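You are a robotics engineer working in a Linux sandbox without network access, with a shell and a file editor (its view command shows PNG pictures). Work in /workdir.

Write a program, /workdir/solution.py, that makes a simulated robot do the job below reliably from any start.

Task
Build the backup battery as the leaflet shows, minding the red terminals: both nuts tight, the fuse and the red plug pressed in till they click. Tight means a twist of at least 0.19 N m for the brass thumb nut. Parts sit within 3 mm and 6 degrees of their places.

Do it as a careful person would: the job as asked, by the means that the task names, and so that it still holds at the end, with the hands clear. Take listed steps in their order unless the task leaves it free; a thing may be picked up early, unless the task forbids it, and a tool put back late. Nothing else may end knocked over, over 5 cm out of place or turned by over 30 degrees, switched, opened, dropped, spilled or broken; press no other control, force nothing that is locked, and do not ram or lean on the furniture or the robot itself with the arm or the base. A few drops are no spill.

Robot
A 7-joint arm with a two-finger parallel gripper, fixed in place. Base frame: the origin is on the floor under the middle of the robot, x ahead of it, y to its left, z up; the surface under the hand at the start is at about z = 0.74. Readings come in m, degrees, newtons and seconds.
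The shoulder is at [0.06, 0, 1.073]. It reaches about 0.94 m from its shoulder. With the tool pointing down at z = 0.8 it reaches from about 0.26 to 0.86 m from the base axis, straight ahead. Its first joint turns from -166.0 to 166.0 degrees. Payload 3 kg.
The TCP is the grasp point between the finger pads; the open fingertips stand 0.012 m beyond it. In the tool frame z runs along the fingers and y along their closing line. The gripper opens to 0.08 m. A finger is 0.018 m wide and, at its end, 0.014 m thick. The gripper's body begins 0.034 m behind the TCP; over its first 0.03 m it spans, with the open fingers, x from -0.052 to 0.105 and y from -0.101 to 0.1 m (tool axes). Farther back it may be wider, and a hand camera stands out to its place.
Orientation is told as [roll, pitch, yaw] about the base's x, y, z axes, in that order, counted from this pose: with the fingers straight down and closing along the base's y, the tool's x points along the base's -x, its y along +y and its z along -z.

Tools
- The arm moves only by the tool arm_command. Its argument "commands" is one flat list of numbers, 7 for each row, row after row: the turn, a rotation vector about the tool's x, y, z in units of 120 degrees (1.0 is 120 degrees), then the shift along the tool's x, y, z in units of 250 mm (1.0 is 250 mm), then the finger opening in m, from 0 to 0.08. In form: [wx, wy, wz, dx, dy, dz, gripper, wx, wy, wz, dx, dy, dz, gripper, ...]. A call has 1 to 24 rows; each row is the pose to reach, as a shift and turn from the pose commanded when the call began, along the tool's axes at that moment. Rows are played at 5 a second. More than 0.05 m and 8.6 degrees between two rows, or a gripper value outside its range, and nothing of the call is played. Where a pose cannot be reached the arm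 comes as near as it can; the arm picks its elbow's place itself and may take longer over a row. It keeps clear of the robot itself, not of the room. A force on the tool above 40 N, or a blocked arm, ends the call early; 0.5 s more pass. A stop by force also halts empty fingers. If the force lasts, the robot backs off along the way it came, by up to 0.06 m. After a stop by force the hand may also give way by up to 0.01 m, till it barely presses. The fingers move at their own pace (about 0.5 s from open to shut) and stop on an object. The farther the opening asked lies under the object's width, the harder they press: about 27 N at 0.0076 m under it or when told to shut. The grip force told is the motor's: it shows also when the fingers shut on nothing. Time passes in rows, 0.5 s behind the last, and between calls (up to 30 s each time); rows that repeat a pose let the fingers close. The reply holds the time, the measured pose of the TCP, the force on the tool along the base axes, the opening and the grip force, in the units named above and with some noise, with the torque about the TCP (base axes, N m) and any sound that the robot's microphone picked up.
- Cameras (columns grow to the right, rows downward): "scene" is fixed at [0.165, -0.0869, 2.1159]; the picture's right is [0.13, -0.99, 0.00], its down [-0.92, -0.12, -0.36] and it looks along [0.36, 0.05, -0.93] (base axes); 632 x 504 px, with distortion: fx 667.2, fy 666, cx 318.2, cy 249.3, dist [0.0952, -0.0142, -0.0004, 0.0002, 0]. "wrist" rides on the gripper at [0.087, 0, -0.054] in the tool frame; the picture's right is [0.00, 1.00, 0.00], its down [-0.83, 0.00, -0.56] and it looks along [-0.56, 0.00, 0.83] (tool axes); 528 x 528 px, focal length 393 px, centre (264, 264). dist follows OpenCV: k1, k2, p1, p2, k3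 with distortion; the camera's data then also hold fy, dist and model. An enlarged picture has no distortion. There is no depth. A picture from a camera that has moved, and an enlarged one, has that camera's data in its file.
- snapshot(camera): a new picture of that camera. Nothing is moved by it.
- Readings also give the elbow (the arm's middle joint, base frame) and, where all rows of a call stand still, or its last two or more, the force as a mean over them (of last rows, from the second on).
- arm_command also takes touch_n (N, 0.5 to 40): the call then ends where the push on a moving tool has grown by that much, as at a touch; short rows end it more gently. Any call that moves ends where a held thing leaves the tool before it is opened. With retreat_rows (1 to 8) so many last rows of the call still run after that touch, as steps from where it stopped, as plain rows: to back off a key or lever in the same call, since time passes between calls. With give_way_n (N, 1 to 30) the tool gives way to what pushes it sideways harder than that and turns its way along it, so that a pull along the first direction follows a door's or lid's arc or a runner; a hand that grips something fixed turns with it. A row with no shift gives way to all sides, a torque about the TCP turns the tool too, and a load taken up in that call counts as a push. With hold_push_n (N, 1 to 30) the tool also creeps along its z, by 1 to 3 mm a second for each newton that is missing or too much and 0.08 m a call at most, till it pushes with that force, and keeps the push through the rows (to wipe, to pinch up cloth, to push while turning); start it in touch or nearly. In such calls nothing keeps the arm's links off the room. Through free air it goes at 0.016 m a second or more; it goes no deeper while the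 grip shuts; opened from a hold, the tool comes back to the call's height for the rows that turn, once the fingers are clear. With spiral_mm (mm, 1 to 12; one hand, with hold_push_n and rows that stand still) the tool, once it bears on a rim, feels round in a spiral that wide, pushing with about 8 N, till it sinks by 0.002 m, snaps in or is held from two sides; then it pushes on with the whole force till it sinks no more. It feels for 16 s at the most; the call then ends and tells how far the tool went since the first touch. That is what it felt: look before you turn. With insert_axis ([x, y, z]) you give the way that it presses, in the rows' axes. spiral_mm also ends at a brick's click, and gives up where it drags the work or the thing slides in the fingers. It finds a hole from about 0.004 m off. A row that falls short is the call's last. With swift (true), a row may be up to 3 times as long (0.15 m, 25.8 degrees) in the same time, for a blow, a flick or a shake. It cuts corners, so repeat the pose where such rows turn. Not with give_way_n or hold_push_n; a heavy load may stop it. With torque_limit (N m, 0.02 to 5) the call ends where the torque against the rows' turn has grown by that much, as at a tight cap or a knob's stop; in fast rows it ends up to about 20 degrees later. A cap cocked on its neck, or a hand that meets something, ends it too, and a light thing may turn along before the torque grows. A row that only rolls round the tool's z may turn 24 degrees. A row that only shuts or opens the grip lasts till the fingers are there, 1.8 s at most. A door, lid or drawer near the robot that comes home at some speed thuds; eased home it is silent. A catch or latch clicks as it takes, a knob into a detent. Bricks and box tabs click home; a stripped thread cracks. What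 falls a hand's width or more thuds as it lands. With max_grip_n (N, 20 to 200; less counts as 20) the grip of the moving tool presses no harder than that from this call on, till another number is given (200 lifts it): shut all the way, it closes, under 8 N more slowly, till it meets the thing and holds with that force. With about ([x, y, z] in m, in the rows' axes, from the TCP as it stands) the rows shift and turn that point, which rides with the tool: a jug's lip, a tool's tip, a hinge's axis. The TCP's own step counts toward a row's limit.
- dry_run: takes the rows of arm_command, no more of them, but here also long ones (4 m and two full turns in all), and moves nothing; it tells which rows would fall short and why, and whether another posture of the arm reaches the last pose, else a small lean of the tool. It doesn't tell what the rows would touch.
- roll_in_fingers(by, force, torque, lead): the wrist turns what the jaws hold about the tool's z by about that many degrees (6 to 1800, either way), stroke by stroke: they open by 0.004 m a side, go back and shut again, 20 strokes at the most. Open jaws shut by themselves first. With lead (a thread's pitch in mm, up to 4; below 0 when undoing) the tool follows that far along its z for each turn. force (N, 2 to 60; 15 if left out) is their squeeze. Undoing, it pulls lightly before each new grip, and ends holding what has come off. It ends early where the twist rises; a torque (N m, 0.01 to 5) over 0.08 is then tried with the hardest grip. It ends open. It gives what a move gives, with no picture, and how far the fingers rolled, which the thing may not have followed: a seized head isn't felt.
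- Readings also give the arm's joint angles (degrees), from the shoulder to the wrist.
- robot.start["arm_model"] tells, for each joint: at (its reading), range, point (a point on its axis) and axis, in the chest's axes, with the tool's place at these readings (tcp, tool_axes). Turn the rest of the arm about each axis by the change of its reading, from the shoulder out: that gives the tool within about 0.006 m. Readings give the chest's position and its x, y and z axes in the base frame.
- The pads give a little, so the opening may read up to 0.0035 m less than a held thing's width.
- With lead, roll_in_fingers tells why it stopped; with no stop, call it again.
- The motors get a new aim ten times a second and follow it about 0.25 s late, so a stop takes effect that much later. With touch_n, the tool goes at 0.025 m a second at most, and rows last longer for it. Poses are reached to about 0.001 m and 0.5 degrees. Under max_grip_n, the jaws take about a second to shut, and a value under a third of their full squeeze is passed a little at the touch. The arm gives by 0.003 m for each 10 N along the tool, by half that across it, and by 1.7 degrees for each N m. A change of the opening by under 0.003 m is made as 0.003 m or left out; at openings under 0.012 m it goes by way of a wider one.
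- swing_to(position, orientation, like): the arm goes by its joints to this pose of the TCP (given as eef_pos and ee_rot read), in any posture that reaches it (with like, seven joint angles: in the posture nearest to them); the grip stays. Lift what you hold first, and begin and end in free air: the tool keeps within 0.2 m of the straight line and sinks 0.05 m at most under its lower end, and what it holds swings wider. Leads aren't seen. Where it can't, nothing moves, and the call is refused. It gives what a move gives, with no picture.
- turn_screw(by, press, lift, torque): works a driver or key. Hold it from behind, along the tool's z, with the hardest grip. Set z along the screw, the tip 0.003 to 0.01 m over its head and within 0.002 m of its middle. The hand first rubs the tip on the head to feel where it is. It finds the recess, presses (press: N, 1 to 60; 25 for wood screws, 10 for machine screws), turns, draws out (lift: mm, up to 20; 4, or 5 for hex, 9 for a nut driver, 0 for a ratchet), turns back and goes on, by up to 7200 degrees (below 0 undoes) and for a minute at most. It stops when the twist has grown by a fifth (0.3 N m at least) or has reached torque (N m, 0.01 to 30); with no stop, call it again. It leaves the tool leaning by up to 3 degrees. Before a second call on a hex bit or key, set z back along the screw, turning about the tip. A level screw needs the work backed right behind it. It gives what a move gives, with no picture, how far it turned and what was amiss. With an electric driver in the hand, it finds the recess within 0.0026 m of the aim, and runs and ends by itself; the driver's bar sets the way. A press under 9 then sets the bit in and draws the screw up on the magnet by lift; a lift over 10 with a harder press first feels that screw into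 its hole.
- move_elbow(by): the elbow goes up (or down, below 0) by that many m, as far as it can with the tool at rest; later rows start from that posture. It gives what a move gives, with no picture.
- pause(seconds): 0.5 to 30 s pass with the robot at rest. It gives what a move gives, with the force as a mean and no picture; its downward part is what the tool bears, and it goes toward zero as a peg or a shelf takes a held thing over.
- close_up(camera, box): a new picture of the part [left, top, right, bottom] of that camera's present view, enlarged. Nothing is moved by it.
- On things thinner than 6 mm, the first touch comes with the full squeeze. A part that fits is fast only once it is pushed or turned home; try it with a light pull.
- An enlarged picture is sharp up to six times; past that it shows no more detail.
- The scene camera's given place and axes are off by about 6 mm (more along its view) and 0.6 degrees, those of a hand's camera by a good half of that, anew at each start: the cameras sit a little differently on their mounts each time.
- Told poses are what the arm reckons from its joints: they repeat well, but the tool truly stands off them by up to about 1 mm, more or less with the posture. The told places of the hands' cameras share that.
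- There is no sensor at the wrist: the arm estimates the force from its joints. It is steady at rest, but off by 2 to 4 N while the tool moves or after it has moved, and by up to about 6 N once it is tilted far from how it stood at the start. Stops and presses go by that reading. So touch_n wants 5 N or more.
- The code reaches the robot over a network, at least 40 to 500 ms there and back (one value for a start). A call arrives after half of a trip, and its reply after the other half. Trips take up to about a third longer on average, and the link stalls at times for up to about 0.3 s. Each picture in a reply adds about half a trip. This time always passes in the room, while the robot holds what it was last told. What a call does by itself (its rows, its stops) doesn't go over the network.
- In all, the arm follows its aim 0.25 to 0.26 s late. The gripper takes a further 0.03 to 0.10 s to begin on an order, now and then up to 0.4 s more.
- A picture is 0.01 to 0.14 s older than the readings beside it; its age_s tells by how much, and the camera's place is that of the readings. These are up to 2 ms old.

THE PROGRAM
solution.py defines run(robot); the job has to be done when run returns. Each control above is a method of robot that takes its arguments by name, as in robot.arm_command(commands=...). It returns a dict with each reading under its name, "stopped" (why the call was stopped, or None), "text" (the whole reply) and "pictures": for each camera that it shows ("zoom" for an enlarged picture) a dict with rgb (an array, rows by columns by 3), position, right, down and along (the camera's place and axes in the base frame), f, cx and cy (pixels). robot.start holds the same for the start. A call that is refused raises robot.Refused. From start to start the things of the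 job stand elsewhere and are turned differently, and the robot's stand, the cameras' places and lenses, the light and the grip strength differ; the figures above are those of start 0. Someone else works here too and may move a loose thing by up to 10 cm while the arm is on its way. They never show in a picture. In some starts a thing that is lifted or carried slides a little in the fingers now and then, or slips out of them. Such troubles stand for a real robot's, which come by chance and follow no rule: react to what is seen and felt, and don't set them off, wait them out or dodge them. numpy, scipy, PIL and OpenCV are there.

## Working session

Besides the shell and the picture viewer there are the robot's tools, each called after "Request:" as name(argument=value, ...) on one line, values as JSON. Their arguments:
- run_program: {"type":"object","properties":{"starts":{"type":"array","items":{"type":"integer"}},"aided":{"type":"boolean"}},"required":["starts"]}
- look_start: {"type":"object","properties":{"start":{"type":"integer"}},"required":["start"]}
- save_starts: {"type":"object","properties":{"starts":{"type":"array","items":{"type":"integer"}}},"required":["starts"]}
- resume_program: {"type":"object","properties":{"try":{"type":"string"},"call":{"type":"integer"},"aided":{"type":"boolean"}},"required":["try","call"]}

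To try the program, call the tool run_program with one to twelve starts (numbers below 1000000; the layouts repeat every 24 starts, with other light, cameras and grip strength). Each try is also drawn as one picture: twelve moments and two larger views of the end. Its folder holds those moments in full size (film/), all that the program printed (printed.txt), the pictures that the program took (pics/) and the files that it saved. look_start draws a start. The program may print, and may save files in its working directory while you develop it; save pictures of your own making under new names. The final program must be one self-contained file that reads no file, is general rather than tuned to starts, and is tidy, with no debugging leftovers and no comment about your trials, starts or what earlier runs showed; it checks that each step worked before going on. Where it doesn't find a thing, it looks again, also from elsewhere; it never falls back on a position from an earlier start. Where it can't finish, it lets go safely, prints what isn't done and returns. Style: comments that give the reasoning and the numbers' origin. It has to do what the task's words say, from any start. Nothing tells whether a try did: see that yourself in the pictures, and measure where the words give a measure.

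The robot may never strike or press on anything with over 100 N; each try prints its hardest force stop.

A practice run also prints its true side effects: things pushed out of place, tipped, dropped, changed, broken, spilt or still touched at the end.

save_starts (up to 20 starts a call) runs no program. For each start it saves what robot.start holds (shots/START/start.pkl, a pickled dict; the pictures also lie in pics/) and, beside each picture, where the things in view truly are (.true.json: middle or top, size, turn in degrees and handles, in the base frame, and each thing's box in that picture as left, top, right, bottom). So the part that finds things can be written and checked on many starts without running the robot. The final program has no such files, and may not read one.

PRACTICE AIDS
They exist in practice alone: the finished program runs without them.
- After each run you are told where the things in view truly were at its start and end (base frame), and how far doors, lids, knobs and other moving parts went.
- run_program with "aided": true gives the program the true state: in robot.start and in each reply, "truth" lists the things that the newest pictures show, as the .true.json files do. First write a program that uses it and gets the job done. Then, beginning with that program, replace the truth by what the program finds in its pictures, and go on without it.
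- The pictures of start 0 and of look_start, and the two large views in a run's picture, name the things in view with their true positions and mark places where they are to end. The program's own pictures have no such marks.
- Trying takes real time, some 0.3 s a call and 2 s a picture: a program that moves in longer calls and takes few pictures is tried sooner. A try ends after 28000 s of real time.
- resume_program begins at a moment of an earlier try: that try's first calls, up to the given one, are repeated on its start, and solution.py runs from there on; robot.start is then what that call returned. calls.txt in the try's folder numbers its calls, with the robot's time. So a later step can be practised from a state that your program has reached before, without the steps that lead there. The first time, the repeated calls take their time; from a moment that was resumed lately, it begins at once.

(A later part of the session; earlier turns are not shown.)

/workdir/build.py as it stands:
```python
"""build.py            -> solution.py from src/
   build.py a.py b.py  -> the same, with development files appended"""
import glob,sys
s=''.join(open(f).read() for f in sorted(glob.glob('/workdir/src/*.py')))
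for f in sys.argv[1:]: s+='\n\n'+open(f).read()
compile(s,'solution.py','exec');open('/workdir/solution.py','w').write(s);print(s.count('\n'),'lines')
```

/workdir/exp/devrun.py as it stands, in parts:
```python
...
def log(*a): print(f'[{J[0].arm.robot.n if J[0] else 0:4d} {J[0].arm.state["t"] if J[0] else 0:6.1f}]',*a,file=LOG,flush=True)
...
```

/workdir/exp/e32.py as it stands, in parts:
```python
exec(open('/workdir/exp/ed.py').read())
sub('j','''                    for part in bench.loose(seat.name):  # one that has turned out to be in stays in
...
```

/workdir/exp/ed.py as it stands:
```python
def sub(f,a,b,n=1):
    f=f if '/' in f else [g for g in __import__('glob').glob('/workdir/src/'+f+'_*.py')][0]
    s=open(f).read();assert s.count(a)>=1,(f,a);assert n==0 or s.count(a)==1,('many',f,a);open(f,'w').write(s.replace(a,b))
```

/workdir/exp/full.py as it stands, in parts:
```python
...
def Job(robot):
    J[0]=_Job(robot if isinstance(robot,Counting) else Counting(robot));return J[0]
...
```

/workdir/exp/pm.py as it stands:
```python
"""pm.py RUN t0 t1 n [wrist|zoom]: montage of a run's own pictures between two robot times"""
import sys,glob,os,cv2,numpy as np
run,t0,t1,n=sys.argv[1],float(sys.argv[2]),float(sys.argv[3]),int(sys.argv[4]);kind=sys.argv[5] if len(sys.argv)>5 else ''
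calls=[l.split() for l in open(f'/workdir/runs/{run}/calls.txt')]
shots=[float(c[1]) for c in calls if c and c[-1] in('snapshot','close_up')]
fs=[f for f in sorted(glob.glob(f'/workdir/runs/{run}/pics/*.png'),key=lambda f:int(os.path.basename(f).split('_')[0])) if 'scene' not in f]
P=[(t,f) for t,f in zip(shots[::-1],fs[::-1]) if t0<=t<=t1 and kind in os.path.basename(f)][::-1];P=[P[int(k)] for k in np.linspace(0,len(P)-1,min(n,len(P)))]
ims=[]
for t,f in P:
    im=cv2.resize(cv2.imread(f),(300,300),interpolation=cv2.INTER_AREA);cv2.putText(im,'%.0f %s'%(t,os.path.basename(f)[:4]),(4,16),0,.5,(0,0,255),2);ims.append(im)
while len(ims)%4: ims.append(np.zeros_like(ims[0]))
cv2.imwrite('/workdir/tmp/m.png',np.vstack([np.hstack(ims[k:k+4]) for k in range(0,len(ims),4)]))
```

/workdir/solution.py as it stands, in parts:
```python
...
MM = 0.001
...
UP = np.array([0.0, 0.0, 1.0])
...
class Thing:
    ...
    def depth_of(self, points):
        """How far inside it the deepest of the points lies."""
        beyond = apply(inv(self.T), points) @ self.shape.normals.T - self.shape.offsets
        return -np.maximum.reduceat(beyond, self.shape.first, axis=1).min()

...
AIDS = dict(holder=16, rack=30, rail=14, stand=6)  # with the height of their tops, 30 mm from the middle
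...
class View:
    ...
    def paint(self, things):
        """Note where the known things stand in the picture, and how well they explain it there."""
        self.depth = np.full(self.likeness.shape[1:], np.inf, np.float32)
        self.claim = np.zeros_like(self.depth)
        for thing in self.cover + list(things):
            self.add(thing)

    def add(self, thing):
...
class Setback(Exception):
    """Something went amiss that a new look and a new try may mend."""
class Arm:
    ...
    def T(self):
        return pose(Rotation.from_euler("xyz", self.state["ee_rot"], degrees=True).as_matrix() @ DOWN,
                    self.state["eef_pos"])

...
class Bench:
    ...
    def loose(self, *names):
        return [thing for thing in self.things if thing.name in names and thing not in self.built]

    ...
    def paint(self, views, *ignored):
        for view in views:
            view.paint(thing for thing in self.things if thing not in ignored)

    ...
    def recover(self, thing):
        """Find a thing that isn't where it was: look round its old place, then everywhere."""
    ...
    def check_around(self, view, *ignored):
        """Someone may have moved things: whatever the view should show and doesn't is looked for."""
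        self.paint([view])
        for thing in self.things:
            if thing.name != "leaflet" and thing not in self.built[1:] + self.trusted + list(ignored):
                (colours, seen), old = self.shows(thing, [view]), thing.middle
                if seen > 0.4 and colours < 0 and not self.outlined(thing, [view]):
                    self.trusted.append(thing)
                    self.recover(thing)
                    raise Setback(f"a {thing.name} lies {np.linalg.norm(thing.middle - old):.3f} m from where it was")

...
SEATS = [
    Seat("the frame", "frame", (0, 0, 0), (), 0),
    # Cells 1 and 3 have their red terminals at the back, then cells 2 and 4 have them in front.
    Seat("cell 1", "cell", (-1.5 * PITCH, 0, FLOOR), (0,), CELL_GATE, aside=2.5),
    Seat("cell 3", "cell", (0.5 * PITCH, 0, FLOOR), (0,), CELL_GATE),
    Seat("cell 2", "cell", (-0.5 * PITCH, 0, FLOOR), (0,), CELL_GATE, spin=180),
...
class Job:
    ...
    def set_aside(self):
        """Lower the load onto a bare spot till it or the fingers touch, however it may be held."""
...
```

View /workdir/tmp/m.png

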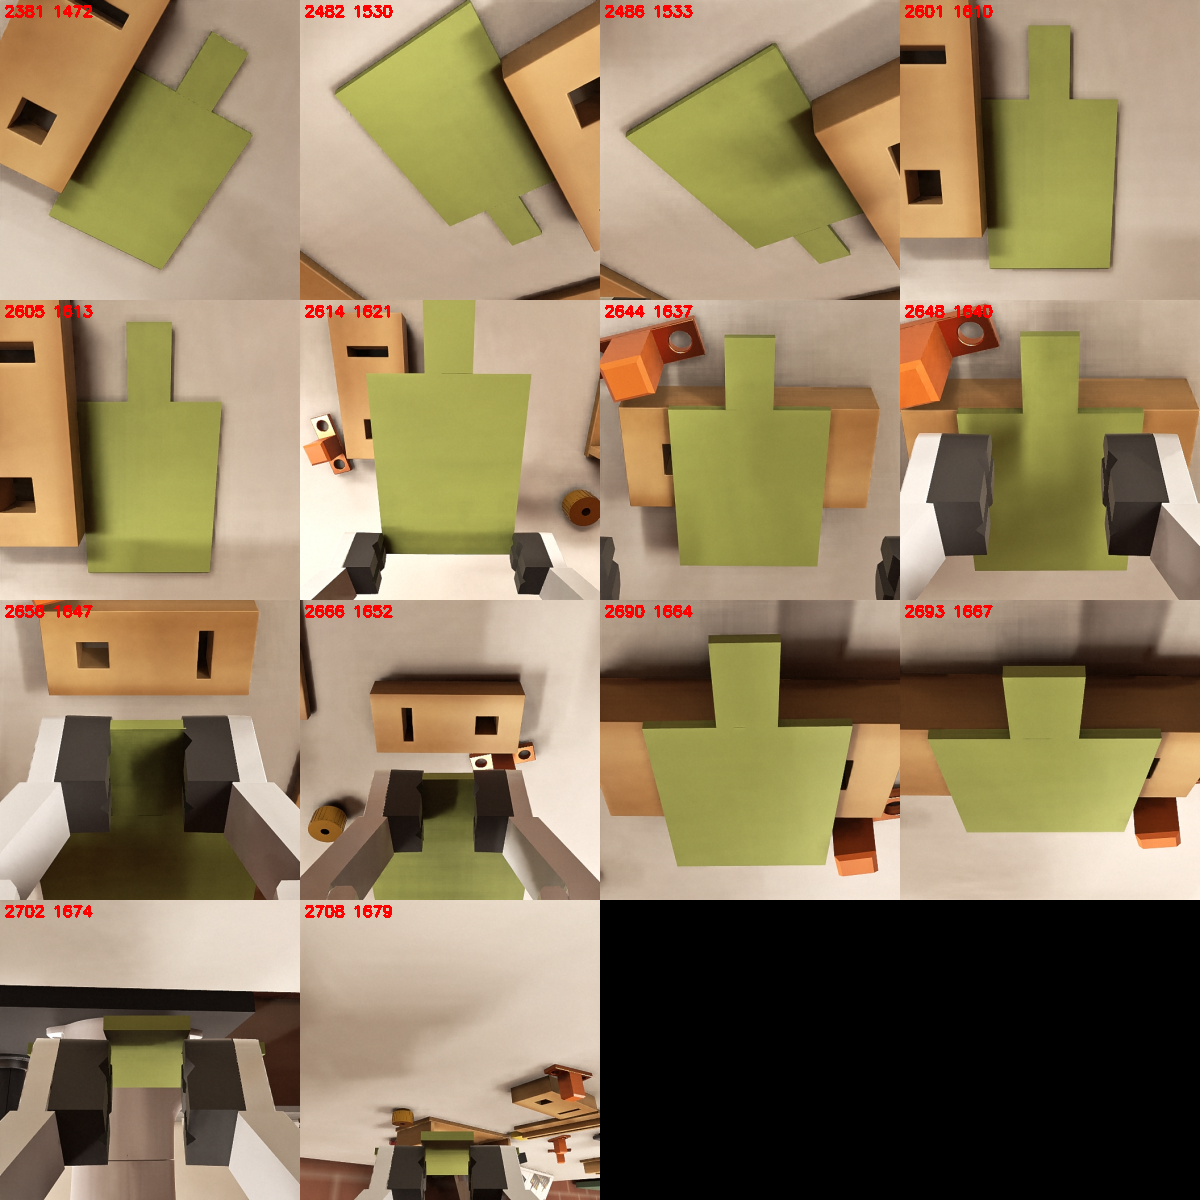

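```bash
cd /workdir && python3 exp/pm.py 064_start273 800 1700 28 zoom
```

```text
(no output)
```

View /workdir/tmp/m.png

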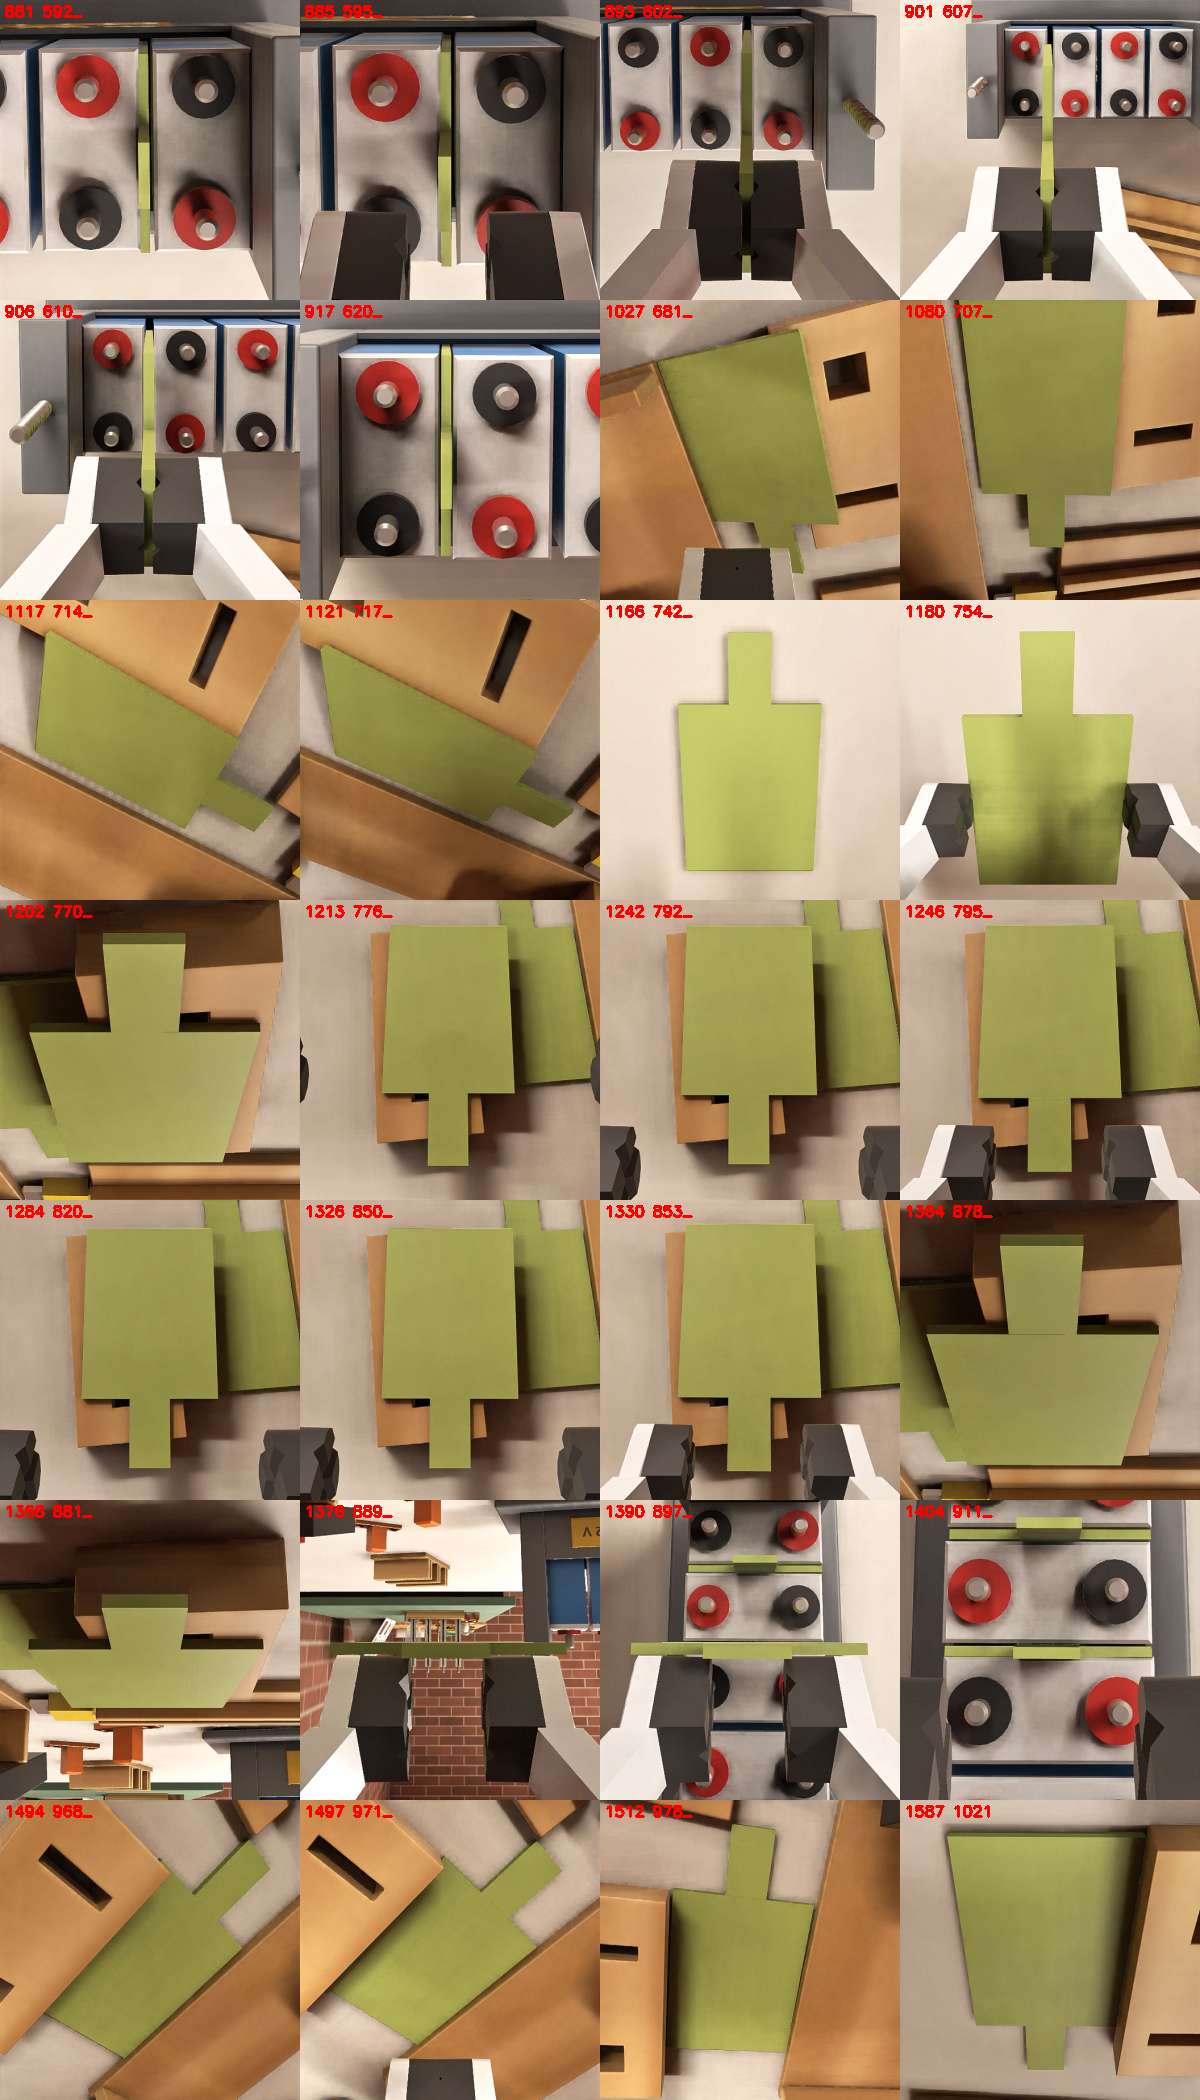

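```bash
cd /workdir && cat src/e_search.py; sed -n 1,110p src/d_view.py
```

```text
# ---------------------------------------------------------------- finding things

def agreement(shape, poses, views, rivals=1.0, only=SURFACES):
    """For each pose, the area (m^2, over the views) whose colours speak for it less the area that
    speaks against it, and the whole area that would show. What the things painted into the views
    explain is taken off, unless rivals is 0. Only the named surfaces count."""
    points, layer, shown = shape.patches
    shown = shown * np.isin(layer, [SURFACE_NUMBER[name] for name in only])
    score, area = np.zeros(len(poses)), np.zeros(len(poses))
    for view in views:
        local = inv(view.camera) @ poses
        R, t = local[:, :3, :3], local[:, :3, 3]
        toward = -((R @ shape.centre + t)[:, None] @ R)[:, 0]
        placed = points @ R.transpose(0, 2, 1) + t[:, None]
        square, seen = view.lookup(placed)
        nearness = placed[..., 2].mean() / placed[..., 2].clip(0.02)  # what is nearer covers more pixels
        weight = shown[(toward @ DIRECTIONS.T).argmax(1)] * seen * nearness ** 2
        fit = view.likeness.ravel()[layer * view.depth.size + square] - rivals * view.claim.ravel()[square]
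        score += (weight * fit.clip(-1)).sum(1)
        area += weight.sum(1)
    return score, area


def orient(thing, views):
    """Turn the thing end for end if its marks show better that way. Tells whether they did."""
    if thing.name == "nut":  # round as it is, it can be gripped on the level, and straight from the robot's side
        facing = UP if abs(thing.T[2, 2]) < 0.9 else thing.middle * (1, 1, 0)
        thing.T = thing.T @ pose(rz(heading(facing @ thing.T[:3, :3]) - 90))
    ways = thing.T @ pose(np.array([rz(0), rz(180)]))
    marks = agreement(thing.shape, ways, views, rivals=0, only=MARKS)[0]
    turned = thing.name != "plug" and marks[1] > marks[0]
    thing.T = ways[int(turned)]
    return turned


def nearest_views(views, point, count):
    """The views that show the point from nearest by, as far as it is in plain sight."""
    def merit(view):
        local = apply(inv(view.camera), point + 25 * MM * spiral(12))
        return view.lookup(local)[1].mean() ** 2 * view.f / np.linalg.norm(local[0])
    return sorted(views, key=merit, reverse=True)[:count]


def leads(shape, views, grid, allowed):
    """Places in the grid, best first, where all views that see them show the colour of the shape's first solid."""
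    votes, voters = np.zeros(grid.shape[:3]), np.full(grid.shape[:3], 0.7)
    for view in views:
        square, seen = view.lookup(apply(inv(view.camera), grid[allowed]))
        votes[allowed] += seen * (view.likeness[shape.layers[0]] - view.claim).clip(0).ravel()[square]
        voters[allowed] += seen
    step = grid[1, 0, 0, 0] - grid[0, 0, 0, 0]
    evidence = ndimage.gaussian_filter((votes / voters) ** 2, max(0.6, 0.2 * shape.radius / step), mode="constant")
    evidence *= allowed
    peaks = (evidence == ndimage.maximum_filter(evidence, 2 * int(0.7 * shape.radius / step) + 1)) & (evidence > 0.02)
    return grid[peaks][np.argsort(-evidence[peaks])]


def laid(shape, R, xy, lift):
    """Poses with these turns, the middle over xy and the lowest point lift above the table."""
    height = TABLE + lift - (R[:, 2] @ shape.tips.T).min(1)
    return pose(R, np.column_stack([xy, height]) - R @ shape.centre)


def search(shape, views, lead, rng, rests):
    """Poses near the lead that the colours agree with, best first: random poses on the rests to begin
    with, then the best of them, of as many rests as may be, are each improved by ever smaller changes.
    Only one in three may leave the table."""
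    n, chains, brood = 3000, 18, 24
    rest = rng.integers(len(rests), size=n)
    R = turn(rng.uniform(-np.pi, np.pi, (n, 1)) * UP) @ rests[rest]
    xy = lead[:2] + rng.normal(size=(n, 2)) * 0.35 * shape.radius
    lift = (lead[2] - TABLE + (R[:, 2] @ shape.tips.T).min(1) + rng.normal(size=n) * 5 * MM).clip(0)
    free = rng.random(n) < 1 / 3
    lift *= free
    order = np.argsort(-agreement(shape, laid(shape, R, xy, lift), views)[0])[:100]
    kind = (2 * rest + free)[order]
    best = order[np.argsort(np.tril(kind == kind[:, None]).sum(1), kind="stable")[:chains]]
    for size in np.geomspace(1, 0.1, 14):
        R, xy, lift, free = (np.repeat(a[best], brood, 0) for a in (R, xy, lift, free))
        change = rng.normal(size=(len(R), 6)) * size * (rng.random((len(R), 6)) < (0.3, 0.3, 0.7, 0.7, 0.7, 0.3))
        change[::brood] = 0
        R = turn(change[:, :3] * 0.3) @ R
        xy, lift = xy + change[:, 3:5] * 0.2 * shape.radius, (lift + change[:, 5] * 0.2 * shape.radius).clip(0) * free
        score = agreement(shape, laid(shape, R, xy, lift), views)[0]
        best = score.reshape(chains, brood).argmax(1) + brood * np.arange(chains)
    return laid(shape, R, xy, lift)[best[np.argsort(-score[best])]]


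def search_held(load, views, tool, rng):
    """Poses of a part between the pads that the colours agree with, best first. It may have slid
    along them and swivelled round the closing line."""
    chains, brood, scale = 6, 40, (0.25, 5 * MM, 7 * MM)

    def poses(x):
        slid = pose(turn(x[:, :1] * (0, 1, 0)), x[:, 1:2] * (1, 0, 0) + x[:, 2:] * UP)
        return tool @ shift(z=6 * MM) @ slid @ shift(z=-6 * MM) @ inv(tool) @ load.T

    low, high = (-1, -12 * MM, -8 * MM), (1, 12 * MM, 20 * MM)  # farther, and the pads would have lost it
    x = (rng.normal(size=(1500, 3)) * scale * (1.6, 1, 1) + (0, 0, 4 * MM)).clip(low, high)
    x = x[np.argsort(-agreement(load.shape, poses(x), views)[0])[:chains]]
    for size in np.geomspace(0.5, 0.05, 8):
        change = rng.normal(size=(chains * brood, 3)) * scale * size
        change[::brood] = 0
        x = (np.repeat(x, brood, 0) + change).clip(low, high)
        score = agreement(load.shape, poses(x), views)[0].reshape(chains, brood)
        x = x[score.argmax(1) + brood * np.arange(chains)]
    return poses(x[np.argsort(-score.max(1))])


def rested(thing, rests, lift=0.0):
    """The pose of the thing put flat on the nearest of its rests, lift over the table, and the turn that takes."""
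    up = rests[(rests[:, 2] @ thing.T[2, :3]).argmax(), 2]
    R = tipping(thing.T[:3, :3] @ up, UP) @ thing.T[:3, :3]
    return laid(thing.shape, R[None], thing.middle[None, :2], lift)[0], angle_between(up, thing.T[2, :3])


def settle(thing, views, others, rests, spreads):
    """Fit the thing's edges, freely and, if that may be so, as lying flat on the table or on what is
    under its middle. Returns the share of its edges that were found."""
    others = [other for other in others if other is not thing]
    free = adjust([thing], views, others, spreads, ANYHOW)
    under = min((other.shape.cast(apply(inv(other.T), thing.middle), -other.T[2:3, :3])[0][0] for other in others),
                default=np.inf)
    floor = max(0, thing.middle[2] - under - TABLE) if thing.lift > 3 * MM else 0
    T, tilt = rested(thing, rests, floor)
    if tilt < 25 and -10 * MM < thing.lift - floor < 5 * MM:
        flat = thing.at(T)
        found = adjust([flat], views, others, spreads[-3:], ON_TABLE)
        if found > 0.93 * free:
            thing.T = flat.T
            return found
    thing.T = shift(z=max(0, -thing.lift - 1 * MM)) @ thing.T
    return free


def white_of(views):
    """The table top fills most of the pictures and is their brightest wide surface."""
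    pixels = np.concatenate([view.rgb[::4, ::4].reshape(-1, 3) for view in views]).astype(np.float32)
    low, high = np.percentile(pixels[:, 1], (65, 95))
    return np.median(pixels[(pixels[:, 1] >= low) & (pixels[:, 1] <= high)], 0)


def table_margin(views, places):
    """How far inside the table's outline each of a grid of places lies."""
    votes = np.zeros(places.shape[:2])
    for view in views:
        square, seen = view.lookup(apply(inv(view.camera), places))
        bare = view.likeness[[SURFACE_NUMBER["table"], SURFACE_NUMBER["shadow"]]].max(0).ravel()[square] > -0.1
        votes += seen * np.where(bare, 1, -1)
    regions = ndimage.label(ndimage.binary_opening(votes > 0, iterations=2))[0]
    top = regions == np.bincount(regions[regions > 0]).argmax()
    sides = ConvexHull(places[top][:, :2]).equations
    return -(places[..., :2] @ sides[:, :2].T + sides[:, 2]).max(-1)


def landmarks(views):
    """Points in space that two of the views both show."""
    sift, features, points = cv2.SIFT_create(1500), [], [np.zeros((0, 3))]
    for view in views:
        keys, looks = sift.detectAndCompute(cv2.cvtColor(view.rgb, cv2.COLOR_RGB2GRAY), None)
        if len(keys) > 2:
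            features.append((view.eye, unit(view.rays([np.add(k.pt, 0.5) for k in keys])), looks))
    for (a, rays_a, looks_a), (b, rays_b, looks_b) in itertools.combinations(features, 2):
        pairs = [(m.queryIdx, m.trainIdx) for m, second in cv2.BFMatcher().knnMatch(looks_a, looks_b, k=2)
                 if m.distance < 0.8 * second.distance]
        i, j = np.array(pairs, int).reshape(-1, 2).T
        u, v = rays_a[i], rays_b[j]
        n = np.cross(u, v)
        s, t = ((np.cross(b - a, w) * n).sum(1, keepdims=True) / ((n * n).sum(1, keepdims=True) + 1e-12)
                for w in (v, u))
        meet = (np.linalg.norm(a + s * u - b - t * v, axis=1) < 6 * MM) & (np.linalg.norm(n, axis=1) > 0.14)
        points.append((a + s * u)[meet & (np.minimum(s, t)[:, 0] > 0.1)])
    return np.concatenate(points)


def thickest(values, span):
    """Which of the values lie in the stretch of that span that holds the most of them."""
    ordered = np.sort(values)
    first = ordered[(np.searchsorted(ordered, ordered + span) - np.arange(len(ordered))).argmax()]
    return (values >= first) & (values < first + span)


def find_leaflet(views):
    """The leaflet, an A3 card that leans back by 30 degrees, from the print on it: a list of one or none."""
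    points = landmarks(views)
    points = points[(points[:, 2] > TABLE + 0.015) & (points[:, 2] < TABLE + 0.27)]
    if len(points) < 20:
        return []
    attitudes = turn(np.radians(np.arange(0, 360, 0.5))[:, None] * UP) @ rx(-30)
    R = max(attitudes, key=lambda attitude: thickest(points @ attitude[:, 1], 8 * MM).sum())
    local = points[thickest(points @ R[:, 1], 8 * MM)] @ R
    local = local[thickest(local[:, 0], 400 * MM)]  # other things may stand in line with the card
    if len(local) < 20:
        return []
    left, right = np.percentile(local[:, 0], (1, 99))
    middle = R @ ((left + right) / 2, np.median(local[:, 1]), 0)
    # The print spans 385 mm; what wasn't seen of it may lie on either side. The stand is behind the card.
    width = 425 + max(0, 385 - (right - left) / MM)
    return [Thing("leaflet", Shape([block("table", 0, 29, width, 60, 0, 305)]),
                  pose(R, middle + R[:, 2] * (TABLE - middle[2]) / R[2, 2]))]


# ---------------------------------------------------------------- pictures

class Optics:
    """What all pictures of the hand camera share."""

    def __init__(self):
        self.mount = np.eye(4)  # the camera's true pose in the axes of its told one
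        self.white = None  # the colour of the table top


class View:
    """One picture of the hand camera. cover is what rode with the hand: the fingers and their load."""

    CELL = 2  # colours are judged on squares of this many pixels

    def __init__(self, picture, optics, cover=()):
        self.rgb, self.optics, self.cover = picture["rgb"], optics, list(cover)
        self.size = np.array(self.rgb.shape[1::-1])
        axes = np.array([picture["right"], picture["down"], picture["along"]], float).T
        self.told = pose(Rotation.from_matrix(axes).as_matrix(), picture["position"])
        self.f, self.middle = float(picture["f"]), np.array([picture["cx"], picture["cy"]], float)
        self.depth = self.claim = None

    @property
    def camera(self):
        return self.told @ self.optics.mount

    @property
    def eye(self):
        return self.camera[:3, 3]

    def pixels(self, local):
        """Points in the camera's axes -> pixels; a pixel's middle is at its number + 0.5."""
        return local[..., :2] / np.maximum(local[..., 2:], 1e-3) * self.f + self.middle

    def project(self, points):
        return self.pixels(apply(inv(self.camera), points))

    def rays(self, uv):
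        """Rays through pixels, in the base frame, scaled to unit depth."""
        xy = (np.asarray(uv, float) - self.middle) / self.f
        return np.concatenate([xy, np.ones_like(xy[..., :1])], -1) @ self.camera[:3, :3].T

    def inside(self, uv, border=0.0):
        return ((uv >= border) & (uv < self.size - border)).all(-1)

    @cached_property
    def likeness(self):
        """For each of the SURFACES, how much likelier each square is under it than at large: -1 to 1."""
        colours = cv2.resize(self.rgb.astype(np.float32), tuple(self.size // self.CELL), interpolation=cv2.INTER_AREA)
        q = np.log(colours / self.optics.white + 0.05)
        x = np.stack([q[..., 0] - q[..., 1], q[..., 2] - q[..., 1], q.max(-1)], -1)
        densities = []
        for _, middle, spread, (uv, ul, vl) in SURFACES.values():
            root = np.linalg.cholesky(np.outer(spread, spread) * [[1, uv, ul], [uv, 1, vl], [ul, vl, 1]])
            densities.append((1 + (((x - middle) @ inv(root).T) ** 2).sum(-1) / 3) ** -3 / np.prod(np.diag(root)))
        mixture = np.tensordot([s[0] for s in SURFACES.values()], densities, 1)
        likeness = (np.clip(np.log(densities / mixture), -2, 2) / 2).astype(np.float32)
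        glare = (colours[..., 0] > 245) & (colours[..., 1] > 215)  # any glossy face may mirror a lamp
        for name in GLOSSY:
            likeness[SURFACE_NUMBER[name], glare] = 0.4
        # A sheen pales yellow toward cream, which is less red than pale wood and brighter than the table.
        cream = (x[..., 1] < -0.08) & (np.abs(x[..., 0]) < -0.3 * x[..., 1]) & (x[..., 2] > 0.05)
        likeness[SURFACE_NUMBER["yellow"], cream] = likeness[SURFACE_NUMBER["yellow"], cream].clip(0.4)
        return likeness

    def paint(self, things):
        """Note where the known things stand in the picture, and how well they explain it there."""
        self.depth = np.full(self.likeness.shape[1:], np.inf, np.float32)
        self.claim = np.zeros_like(self.depth)
        for thing in self.cover + list(things):
            self.add(thing)

    def add(self, thing):
        eye = apply(inv(thing.T), self.eye)
        for solid in thing.shape.solids:
            uv = self.project(apply(thing.T, solid.corners)) / self.CELL
            (u0, v0), (u1, v1) = np.clip([uv.min(0), uv.max(0) + 1], 0, self.depth.shape[::-1]).astype(int)
            if u1 > u0 and v1 > v0:
                grid = (np.stack(np.meshgrid(np.arange(u0, u1), np.arange(v0, v1)), -1) + 0.5) * self.CELL
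                toward = self.rays(grid) @ (thing.T[:3, :3] @ solid.normals.T) + 1e-12
                t = (solid.offsets - solid.normals @ eye) / toward
                enter, leave = np.where(toward < 0, t, 0).max(-1), np.where(toward > 0, t, np.inf).min(-1)
                area = np.s_[v0:v1, u0:u1]
                front = (enter < leave) & (enter < self.depth[area])
                self.depth[area][front] = enter[front]
                self.claim[area][front] = self.likeness[SURFACE_NUMBER[solid.colour]][area][front].clip(0)

    def lookup(self, local):
        """For points in the camera's axes: their squares' numbers, and which are in plain sight."""
        uv = self.pixels(local) / self.CELL
        rows, columns = self.depth.shape
        u, v = uv[..., 0], uv[..., 1]
        inside = (u >= 0) & (u < columns) & (v >= 0) & (v < rows)
        square = np.where(inside, v.astype(int) * columns + u.astype(int), 0)
        return square, inside & (local[..., 2] < self.depth.ravel()[square] + 3 * MM)

    @cached_property
    def smooth(self):
        # The root evens out the contrast between dark and bright parts.
        return cv2.GaussianBlur(np.sqrt((self.rgb.astype(np.float32) + 4) / 255), (0, 0), 0.8)

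    def steps(self, uv, normal, reach, count=4):
        """The strongest colour steps on short lines through uv: their offsets (px) and strengths."""
        offsets = np.arange(-reach - 2, reach + 3.0)
        line = uv[:, None] + offsets[:, None] * normal[:, None] - 0.5
        profile = 0
        for aside in (-2, 0, 2):
```

```bash
cd /workdir && grep -n "def depth_of" -A8 src/c1_shape.py; cat exp/devrun.py; echo ------; cat exp/hooks.py; echo ------; cat exp/stop7.py exp/full.py; ls exp | tr '\n' ' '
```

```text
214:    def depth_of(self, points):
215-        """How far inside it the deepest of the points lies."""
216-        beyond = apply(inv(self.T), points) @ self.shape.normals.T - self.shape.offsets
217-        return -np.maximum.reduceat(beyond, self.shape.first, axis=1).min()
218-
219-    def at(self, T):
220-        return Thing(self.name, self.shape, T)
221-
222-
import os,pickle,time,sys,traceback,copy
exec(open('/workdir/exp/dev.py').read())
np.set_printoptions(precision=2,suppress=True,linewidth=170)
START=os.getcwd().split('start')[-1]
LOG=open('log.txt','w');T0=time.time();J=[None];NV=[0]
def log(*a): print(f'[{J[0].arm.robot.n if J[0] else 0:4d} {J[0].arm.state["t"] if J[0] else 0:6.1f}]',*a,file=LOG,flush=True)
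_print=print
def print(*a,**k):
    if not k: log('PRINT',*a)
    _print(*a,**k)
class Counting:
    def __init__(s,r,start=None,n=0): s.r=r;s.start=start or r.start;s.n=n;s.Refused=r.Refused;s.truth=s.start.get('truth')
    def __getattr__(s,k):
        def f(**a):
            try: r=getattr(s.r,k)(**a)
            except s.Refused as e: log('   REFUSED',k,str(e)[:200],a if k=='swing_to' else '',J[0].arm.q,J[0].arm.T[:3,3]);raise
            s.n+=1
            if r.get('truth'): s.truth=r['truth']
            extra=[l for l in r['text'].split('\n') if l.split(':')[0] not in KNOWN] if k not in('snapshot','close_up') else []
            if r.get('stopped') or extra: log('   !',k,str(r.get('stopped'))[:110],'F',r.get('wrist_force'),'g',r.get('opening'),r.get('heard'),[e for e in extra if not e.startswith('stopped')])
            return r
        return f
KNOWN={'t','eef_pos','ee_rot','wrist_force','mean force','torque','opening','grip_force','joint angles','elbow','chest position','chest axes',"joints allow a turn about the tool's z of",'truth','stops so far'}
def six(D): return f'{D[:3,3]*1e3}mm {np.degrees(rotvec_of(D[:3,:3]))}deg'
def after(cls,name):
    def deco(f):
        old=getattr(cls,name)
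        def new(self,*a,**k):
            pre=f(self,*a,**k)
            if pre is not None: next(pre)
            r=old(self,*a,**k)
            if pre is not None:
                try: pre.send(r)
                except StopIteration: pass
            return r
        setattr(cls,name,new)
    return deco
def save(views,things,others,tag):
    NV[0]+=1;n=f'v{J[0].arm.robot.n:04d}_{tag}'
    cv2.imwrite(n+'.jpg',np.hstack([draw(v,things,others) for v in views[:2]])[...,::-1])
def pic(v): return dict(rgb=v.rgb,position=v.told[:3,3],right=v.told[:3,0],down=v.told[:3,1],along=v.told[:3,2],f=v.f,cx=v.middle[0],cy=v.middle[1])
def checkpoint(job,tag):
    b=job.bench
    pickle.dump(dict(n=job.arm.robot.n,start=job.arm.robot.start,mount=b.optics.mount,white=b.optics.white,margin=b.margin,
      things=[(t.name,t.T,t.shape.size,[(pic(v),[c.T for c in v.cover[:2]]) for v in t.views[:3]] if t not in b.built else []) for t in b.things],built=[b.things.index(t) for t in b.built if t in b.things],asked=job.arm.asked,aim=job.arm.aim),open(f'cp_{tag}.pkl','wb'))
    log('checkpoint',tag,'real',round(time.time()-T0))
def restore(robot,path):
    c=pickle.load(open(path,'rb'));job=globals().get('_Job',Job)(Counting(robot,c['start'],c['n']));b=job.bench;J[0]=job
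    b.optics.mount,b.optics.white,b.margin=c['mount'],c['white'],c['margin']
    for name,T,size,views in c['things']:
        b.things.append(Thing(name,SHAPES.get(name) or Shape([block("table",0,29,size[0]/MM,60,0,305)]),T))
        b.things[-1].views=[View(p,b.optics,[Thing('finger',FINGER,T) for T in cov]) for p,cov in views]
    b.built=[b.things[k] for k in c['built']];job.arm.asked=c['asked']
    if robot.start is not c['start']: job.arm.call('pause',c['aim'],seconds=.5)
    return job
------
@after(Planner,'plan')
def _(s,parts,seat):
    t=time.time();r=yield
    if not r: log('plan',seat.label,'NONE %.1fs'%(time.time()-t));return
    part,g,st=r
    A=part.T@g.poses[0];B=st.T@g.poses[0]
    log('plan',seat.label,'at',part.middle,'w',g.widths[0]*1e3,'tcp',g.poses[0][:3,3]*1e3,'lean %.0f>%.0f'%(angle_between(A[:3,2],-UP),angle_between(B[:3,2],-UP)),'seat' if st.seat else 'slot' if st.in_holder else f'table {st.T[:3,3]} tilt {angle_between(st.T[:3,2],UP):.0f}>{angle_between(st.rest.T[:3,2],UP):.0f}','cost %.1f'%g.costs[0],'%.1fs'%(time.time()-t))
@after(Planner,'replan')
def _(s,seat,regrip):
    st=yield
    log('replan',regrip,None if not st else 'seat' if st.seat else f'table {st.T[:3,3]}')
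LAST={}
@after(Bench,'locate')
def _(s,*a,**k):
    LAST['locate']=yield
_adjust=adjust
def adjust(*a,**k):
    LAST['adjust']=r=_adjust(*a,**k)
    if a[0][0].name=='nut' and a[4][2]==.01 and a[4][0]==.5: log('   nut %.2f'%r,(inv(J[0].bench.built[0].T)@a[0][0].T)[:3,3]*1e3-(0,0,LID_Z))
    return r
@after(Bench,'sight_holder')
def _(s,views):
    h=s.named('holder')[0];old=h.T;e=yield
    log('  holder %.2f'%e,six(inv(old)@h.T));save(views,[h]+views[0].cover[2:],s.things,'hold')
@after(Bench,'shows')
def _(s,*a):
    LAST['shows']=yield
@after(Bench,'look')
def _(s,*a,**k):
    LAST['views']=yield
@after(Bench,'inspect')
def _(s,part):
    old=part.T;yield
    log('  inspect',np.array(LAST['locate']),six(inv(old)@part.T),'lift %.1f tilt %.0f'%(part.lift*1e3,angle_between(part.T[:3,2],UP)));save(part.views,[part],s.things,'insp')
@after(Bench,'sight_load')
def _(s,views):
    old=s.in_hand;yield
    log('  load %.2f'%s.load_edges,six(inv(old)@s.in_hand),'g',s.arm.opening,s.arm.state['grip_force'])
    if len(views)==1: save(views,[s.load()],s.things,'load')
@after(Bench,'sight_battery')
def _(s,views,closely=()):
    old=s.built[0].T;e=yield
    log('  battery %.2f'%e,six(inv(old)@s.built[0].T));save(views,s.built+views[0].cover[2:],s.things,'bat')
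@after(Bench,'recover')
def _(s,thing):
    old=thing.middle;log('  recover',thing.name,old,'shows',LAST.get('shows'))
    if 'views' in LAST: save(LAST['views'],[t for t in s.things if t.name!='leaflet'],s.things,'lost')
    yield
    log('  found',thing.middle,np.array(LAST['locate']),'lift %.1f tilt %.0f'%(thing.lift*1e3,angle_between(thing.T[:3,2],UP)))
    if thing.views: save(thing.views,[thing],s.things,'found')
@after(Job,'sits')
def _(s,part,seat,stop=0):
    r=yield
    if np.linalg.norm(part.middle-seat_pose(seat,s.bench.built)[:3,3])<.075 and (not r or part in s.bench.things): log('  sits' if r else '  SITS NOT',six(inv(seat_pose(seat,s.bench.built))@nearest_twin(part.name,part.T,seat_pose(seat,s.bench.built))))
@after(Job,'verify')
def _(s,part,seat,stop=0):
    r=yield
    log('VERIFY',seat.label,r,'%.2f'%LAST['adjust'],'%.2f'%LAST['shows'][0]);save(LAST['views'],[part],s.bench.things,'ver')
@after(Job,'slide')
def _(s,g,way):
    A=s.bench.built[0].T@g.poses[0];log('SLIDE',way*1e3,'tcp',g.poses[0][:3,3]*1e3,'lean %.0f'%angle_between(A[:3,2],-UP));yield
    log('  slid',s.slid*1e3)
@after(Job,'place')
def _(s,seat):
    checkpoint(s,str(s.done));yield
@after(Arm,'roll')
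def _(s,angles,jaws=None,**o):
    r=yield
    if o: log('   tight?',not r,s.state['torque'][2],s.state['wrist_force'])
@after(Bench,'survey')
def _(b):
    yield
    log('mount',six(b.optics.mount),'grip',b.arm.state['grip_force'])
    for t in b.things: log('   ',versus(t,[]))
@after(Job,'shove')
def _(s,part,g,way):
    A=part.T@g.poses[0];old=part.middle;log('SHOVE',part.name,old,way*1e3,'lean %.0f'%angle_between(A[:3,2],-UP));yield
    log('  shoved',(part.middle-old)*1e3)
@after(Bench,'reconsider')
def _(s,d):
    log('RECONSIDER',[t.middle for t in d],[t.middle for t in s.named('leaflet')]);yield
    log('  now',[(t.name,t.middle) for t in s.things if t not in s.built and (t in d or t.name=='leaflet')],len(s.things))
@after(Bench,'review')
def _(s,point):
    log('REVIEW',point);yield
@after(Bench,'sight_stud')
def _(s,views,seat):
    old=s.built[0].T;yield
    log('  stud %.2f'%LAST['adjust'],(inv(old)@s.built[0].T)[:2,3]*1e3)
------
_place7=Job.place
def place7(job,seat):
    if job.done>=7: raise Setback('enough for this test')
    return _place7(job,seat)
Job.place=place7
_run=run
_Job=Job
def Job(robot):
    J[0]=_Job(robot if isinstance(robot,Counting) else Counting(robot));return J[0]
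def run(robot):
    try: _run(robot)
    except Exception: log(traceback.format_exc());_print('CRASH',traceback.format_exc()[-300:])
    log('END real',round(time.time()-T0),'cpu',round(time.process_time()),'rss',__import__('resource').getrusage(0).ru_maxrss//1024)
aidstat.py base0.py base1.py cellgrips.py chaos.py colourdata.py colourdata_main.py dev.py devrun.py dimfit.py dims.py divver.py divver2.py dropsim.py dropsim_main.py dropstat.py e20.py e21.py e22.py e23.py e24.py e25.py e30.py e31.py e32.py ed.py edge62.py ends.py fitcol.py fitdims.py full.py fusesim.py highgrip.py hooks.py label.py linksim.py load.py m.py ortho.py plansim.py plansim_main.py pm.py replay.py replay_main.py resume.py resurvey.py runpics.py slidestat.py slipstat.py spike.py spike2.py spike3.py spikestat.py spots.py stop7.py tidy206.py tidysim.py tidytest.py tight.py tight2.py topview.py v273.py v273b.py why.py 
```

```bash
cd /workdir && cat exp/chaos.py
```

```text
CH=np.random.default_rng(int(START));DROPPED=[];P_DROP=0.3
@after(_Job,'take')
def _(s,part,grip):
    yield
    arm,b=s.arm,s.bench
    if part in DROPPED or CH.random()>P_DROP: return
    DROPPED.append(part)
    goal=shift(*CH.normal(size=2)*.015)@arm.T
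    if CH.random()<.6:
        a0,a1,q=b.loft(arm.T,arm.q,.19);b.go(a0,a1)
        d=(b.built[0].middle-b.load().middle)*(1,1,0)*CH.uniform(0,.9)
        goal=shift(*d)@arm.T
        if not (arm.kin.solve(goal,arm.q)[1][0] and b.clear_between(arm.T,goal)): goal=shift(*d*.05)@arm.T
    n=int(gap(arm.T,goal)[0]/.02)+4;rows=[between(arm.T,goal,(k+1)/n) for k in range(n)]
    log('CHAOS drop',part.name,'from',apply(goal@b.in_hand,part.shape.centre))
    arm.play(arm.T,rows+[goal]*3,[0]*(n-2)+[min(.08,b.width+.02)]*5);arm.set_jaws(0);b.check_hold()
_place,_fasten=_Job.place,_Job.fasten
def place(s,seat):
    try: return _place(s,seat)
    except Setback as e:
        if seat.name in('cell','lid'): raise
        print('SKIPPED',seat.label,e);checkpoint(s,'fail%d'%s.done)
        if s.bench.held: s.withdraw()
        return Thing(seat.name,SHAPES[seat.name],seat_pose(seat,s.bench.built))
def fasten(s,part,seat):
    if part in s.bench.things: _fasten(s,part,seat)
_Job.place,_Job.fasten=place,fasten
@after(Planner,'clearing')
def _(s,parts,seat):
    checkpoint(J[0],'clear%d'%J[0].arm.robot.n);r=yield
    log('CLEARING',r and r[0].name)
```

```bash
cd /workdir && cat > exp/e33.py <<'EOF'
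exec(open('/workdir/exp/ed.py').read())
sub('h','''        """Someone may have moved things: whatever the view should show and doesn't is looked for."""
        self.paint([view])
        for thing in self.things:
            if thing.name != "leaflet" and thing not in self.built[1:] + self.trusted + list(ignored):
''','''        """Someone may have moved things: whatever the view should show and doesn't is looked for.
        A divider is too thin to count as hiding the aid that it lies on, so such an aid is left out."""
        self.paint([view])
        beneath = [part.middle - 4 * MM * UP for part in self.loose("divider") if abs(part.T[2, 0]) > 0.9]
        covered = [aid for aid in self.loose(*AIDS) if beneath and aid.depth_of(np.array(beneath)) > 0]
        for thing in self.things:
            if thing.name != "leaflet" and thing not in self.built[1:] + self.trusted + covered + list(ignored):
''')
EOF
python3 exp/e33.py
cat > exp/divtest.py <<'EOF'
ONCE=set()
_verify=Job.verify
def verify(s,part,seat,stop=0.0):
    left=part.T;r=_verify(s,part,seat,stop)
    if seat is SEATS[5] and 'v' not in ONCE:
        ONCE.add('v');part.T=left;log('TEST: verify forced False, was',r);return False
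    return r
Job.verify=verify
_take=Job.take
def take(s,part,grip):
    _take(s,part,grip)
    if part.name=='divider' and s.done==6 and 't' not in ONCE:
        ONCE.add('t');log('TEST: divider set down on the table')
        s.bench.recover(s.set_aside());raise Setback('test: it lies on the table')
Job.take=take
EOF
python3 build.py exp/devrun.py exp/hooks.py exp/divtest.py exp/stop7.py exp/full.py; python3 -c "import ast;ast.parse(open('solution.py').read())"
```

```text
2861 lines
```

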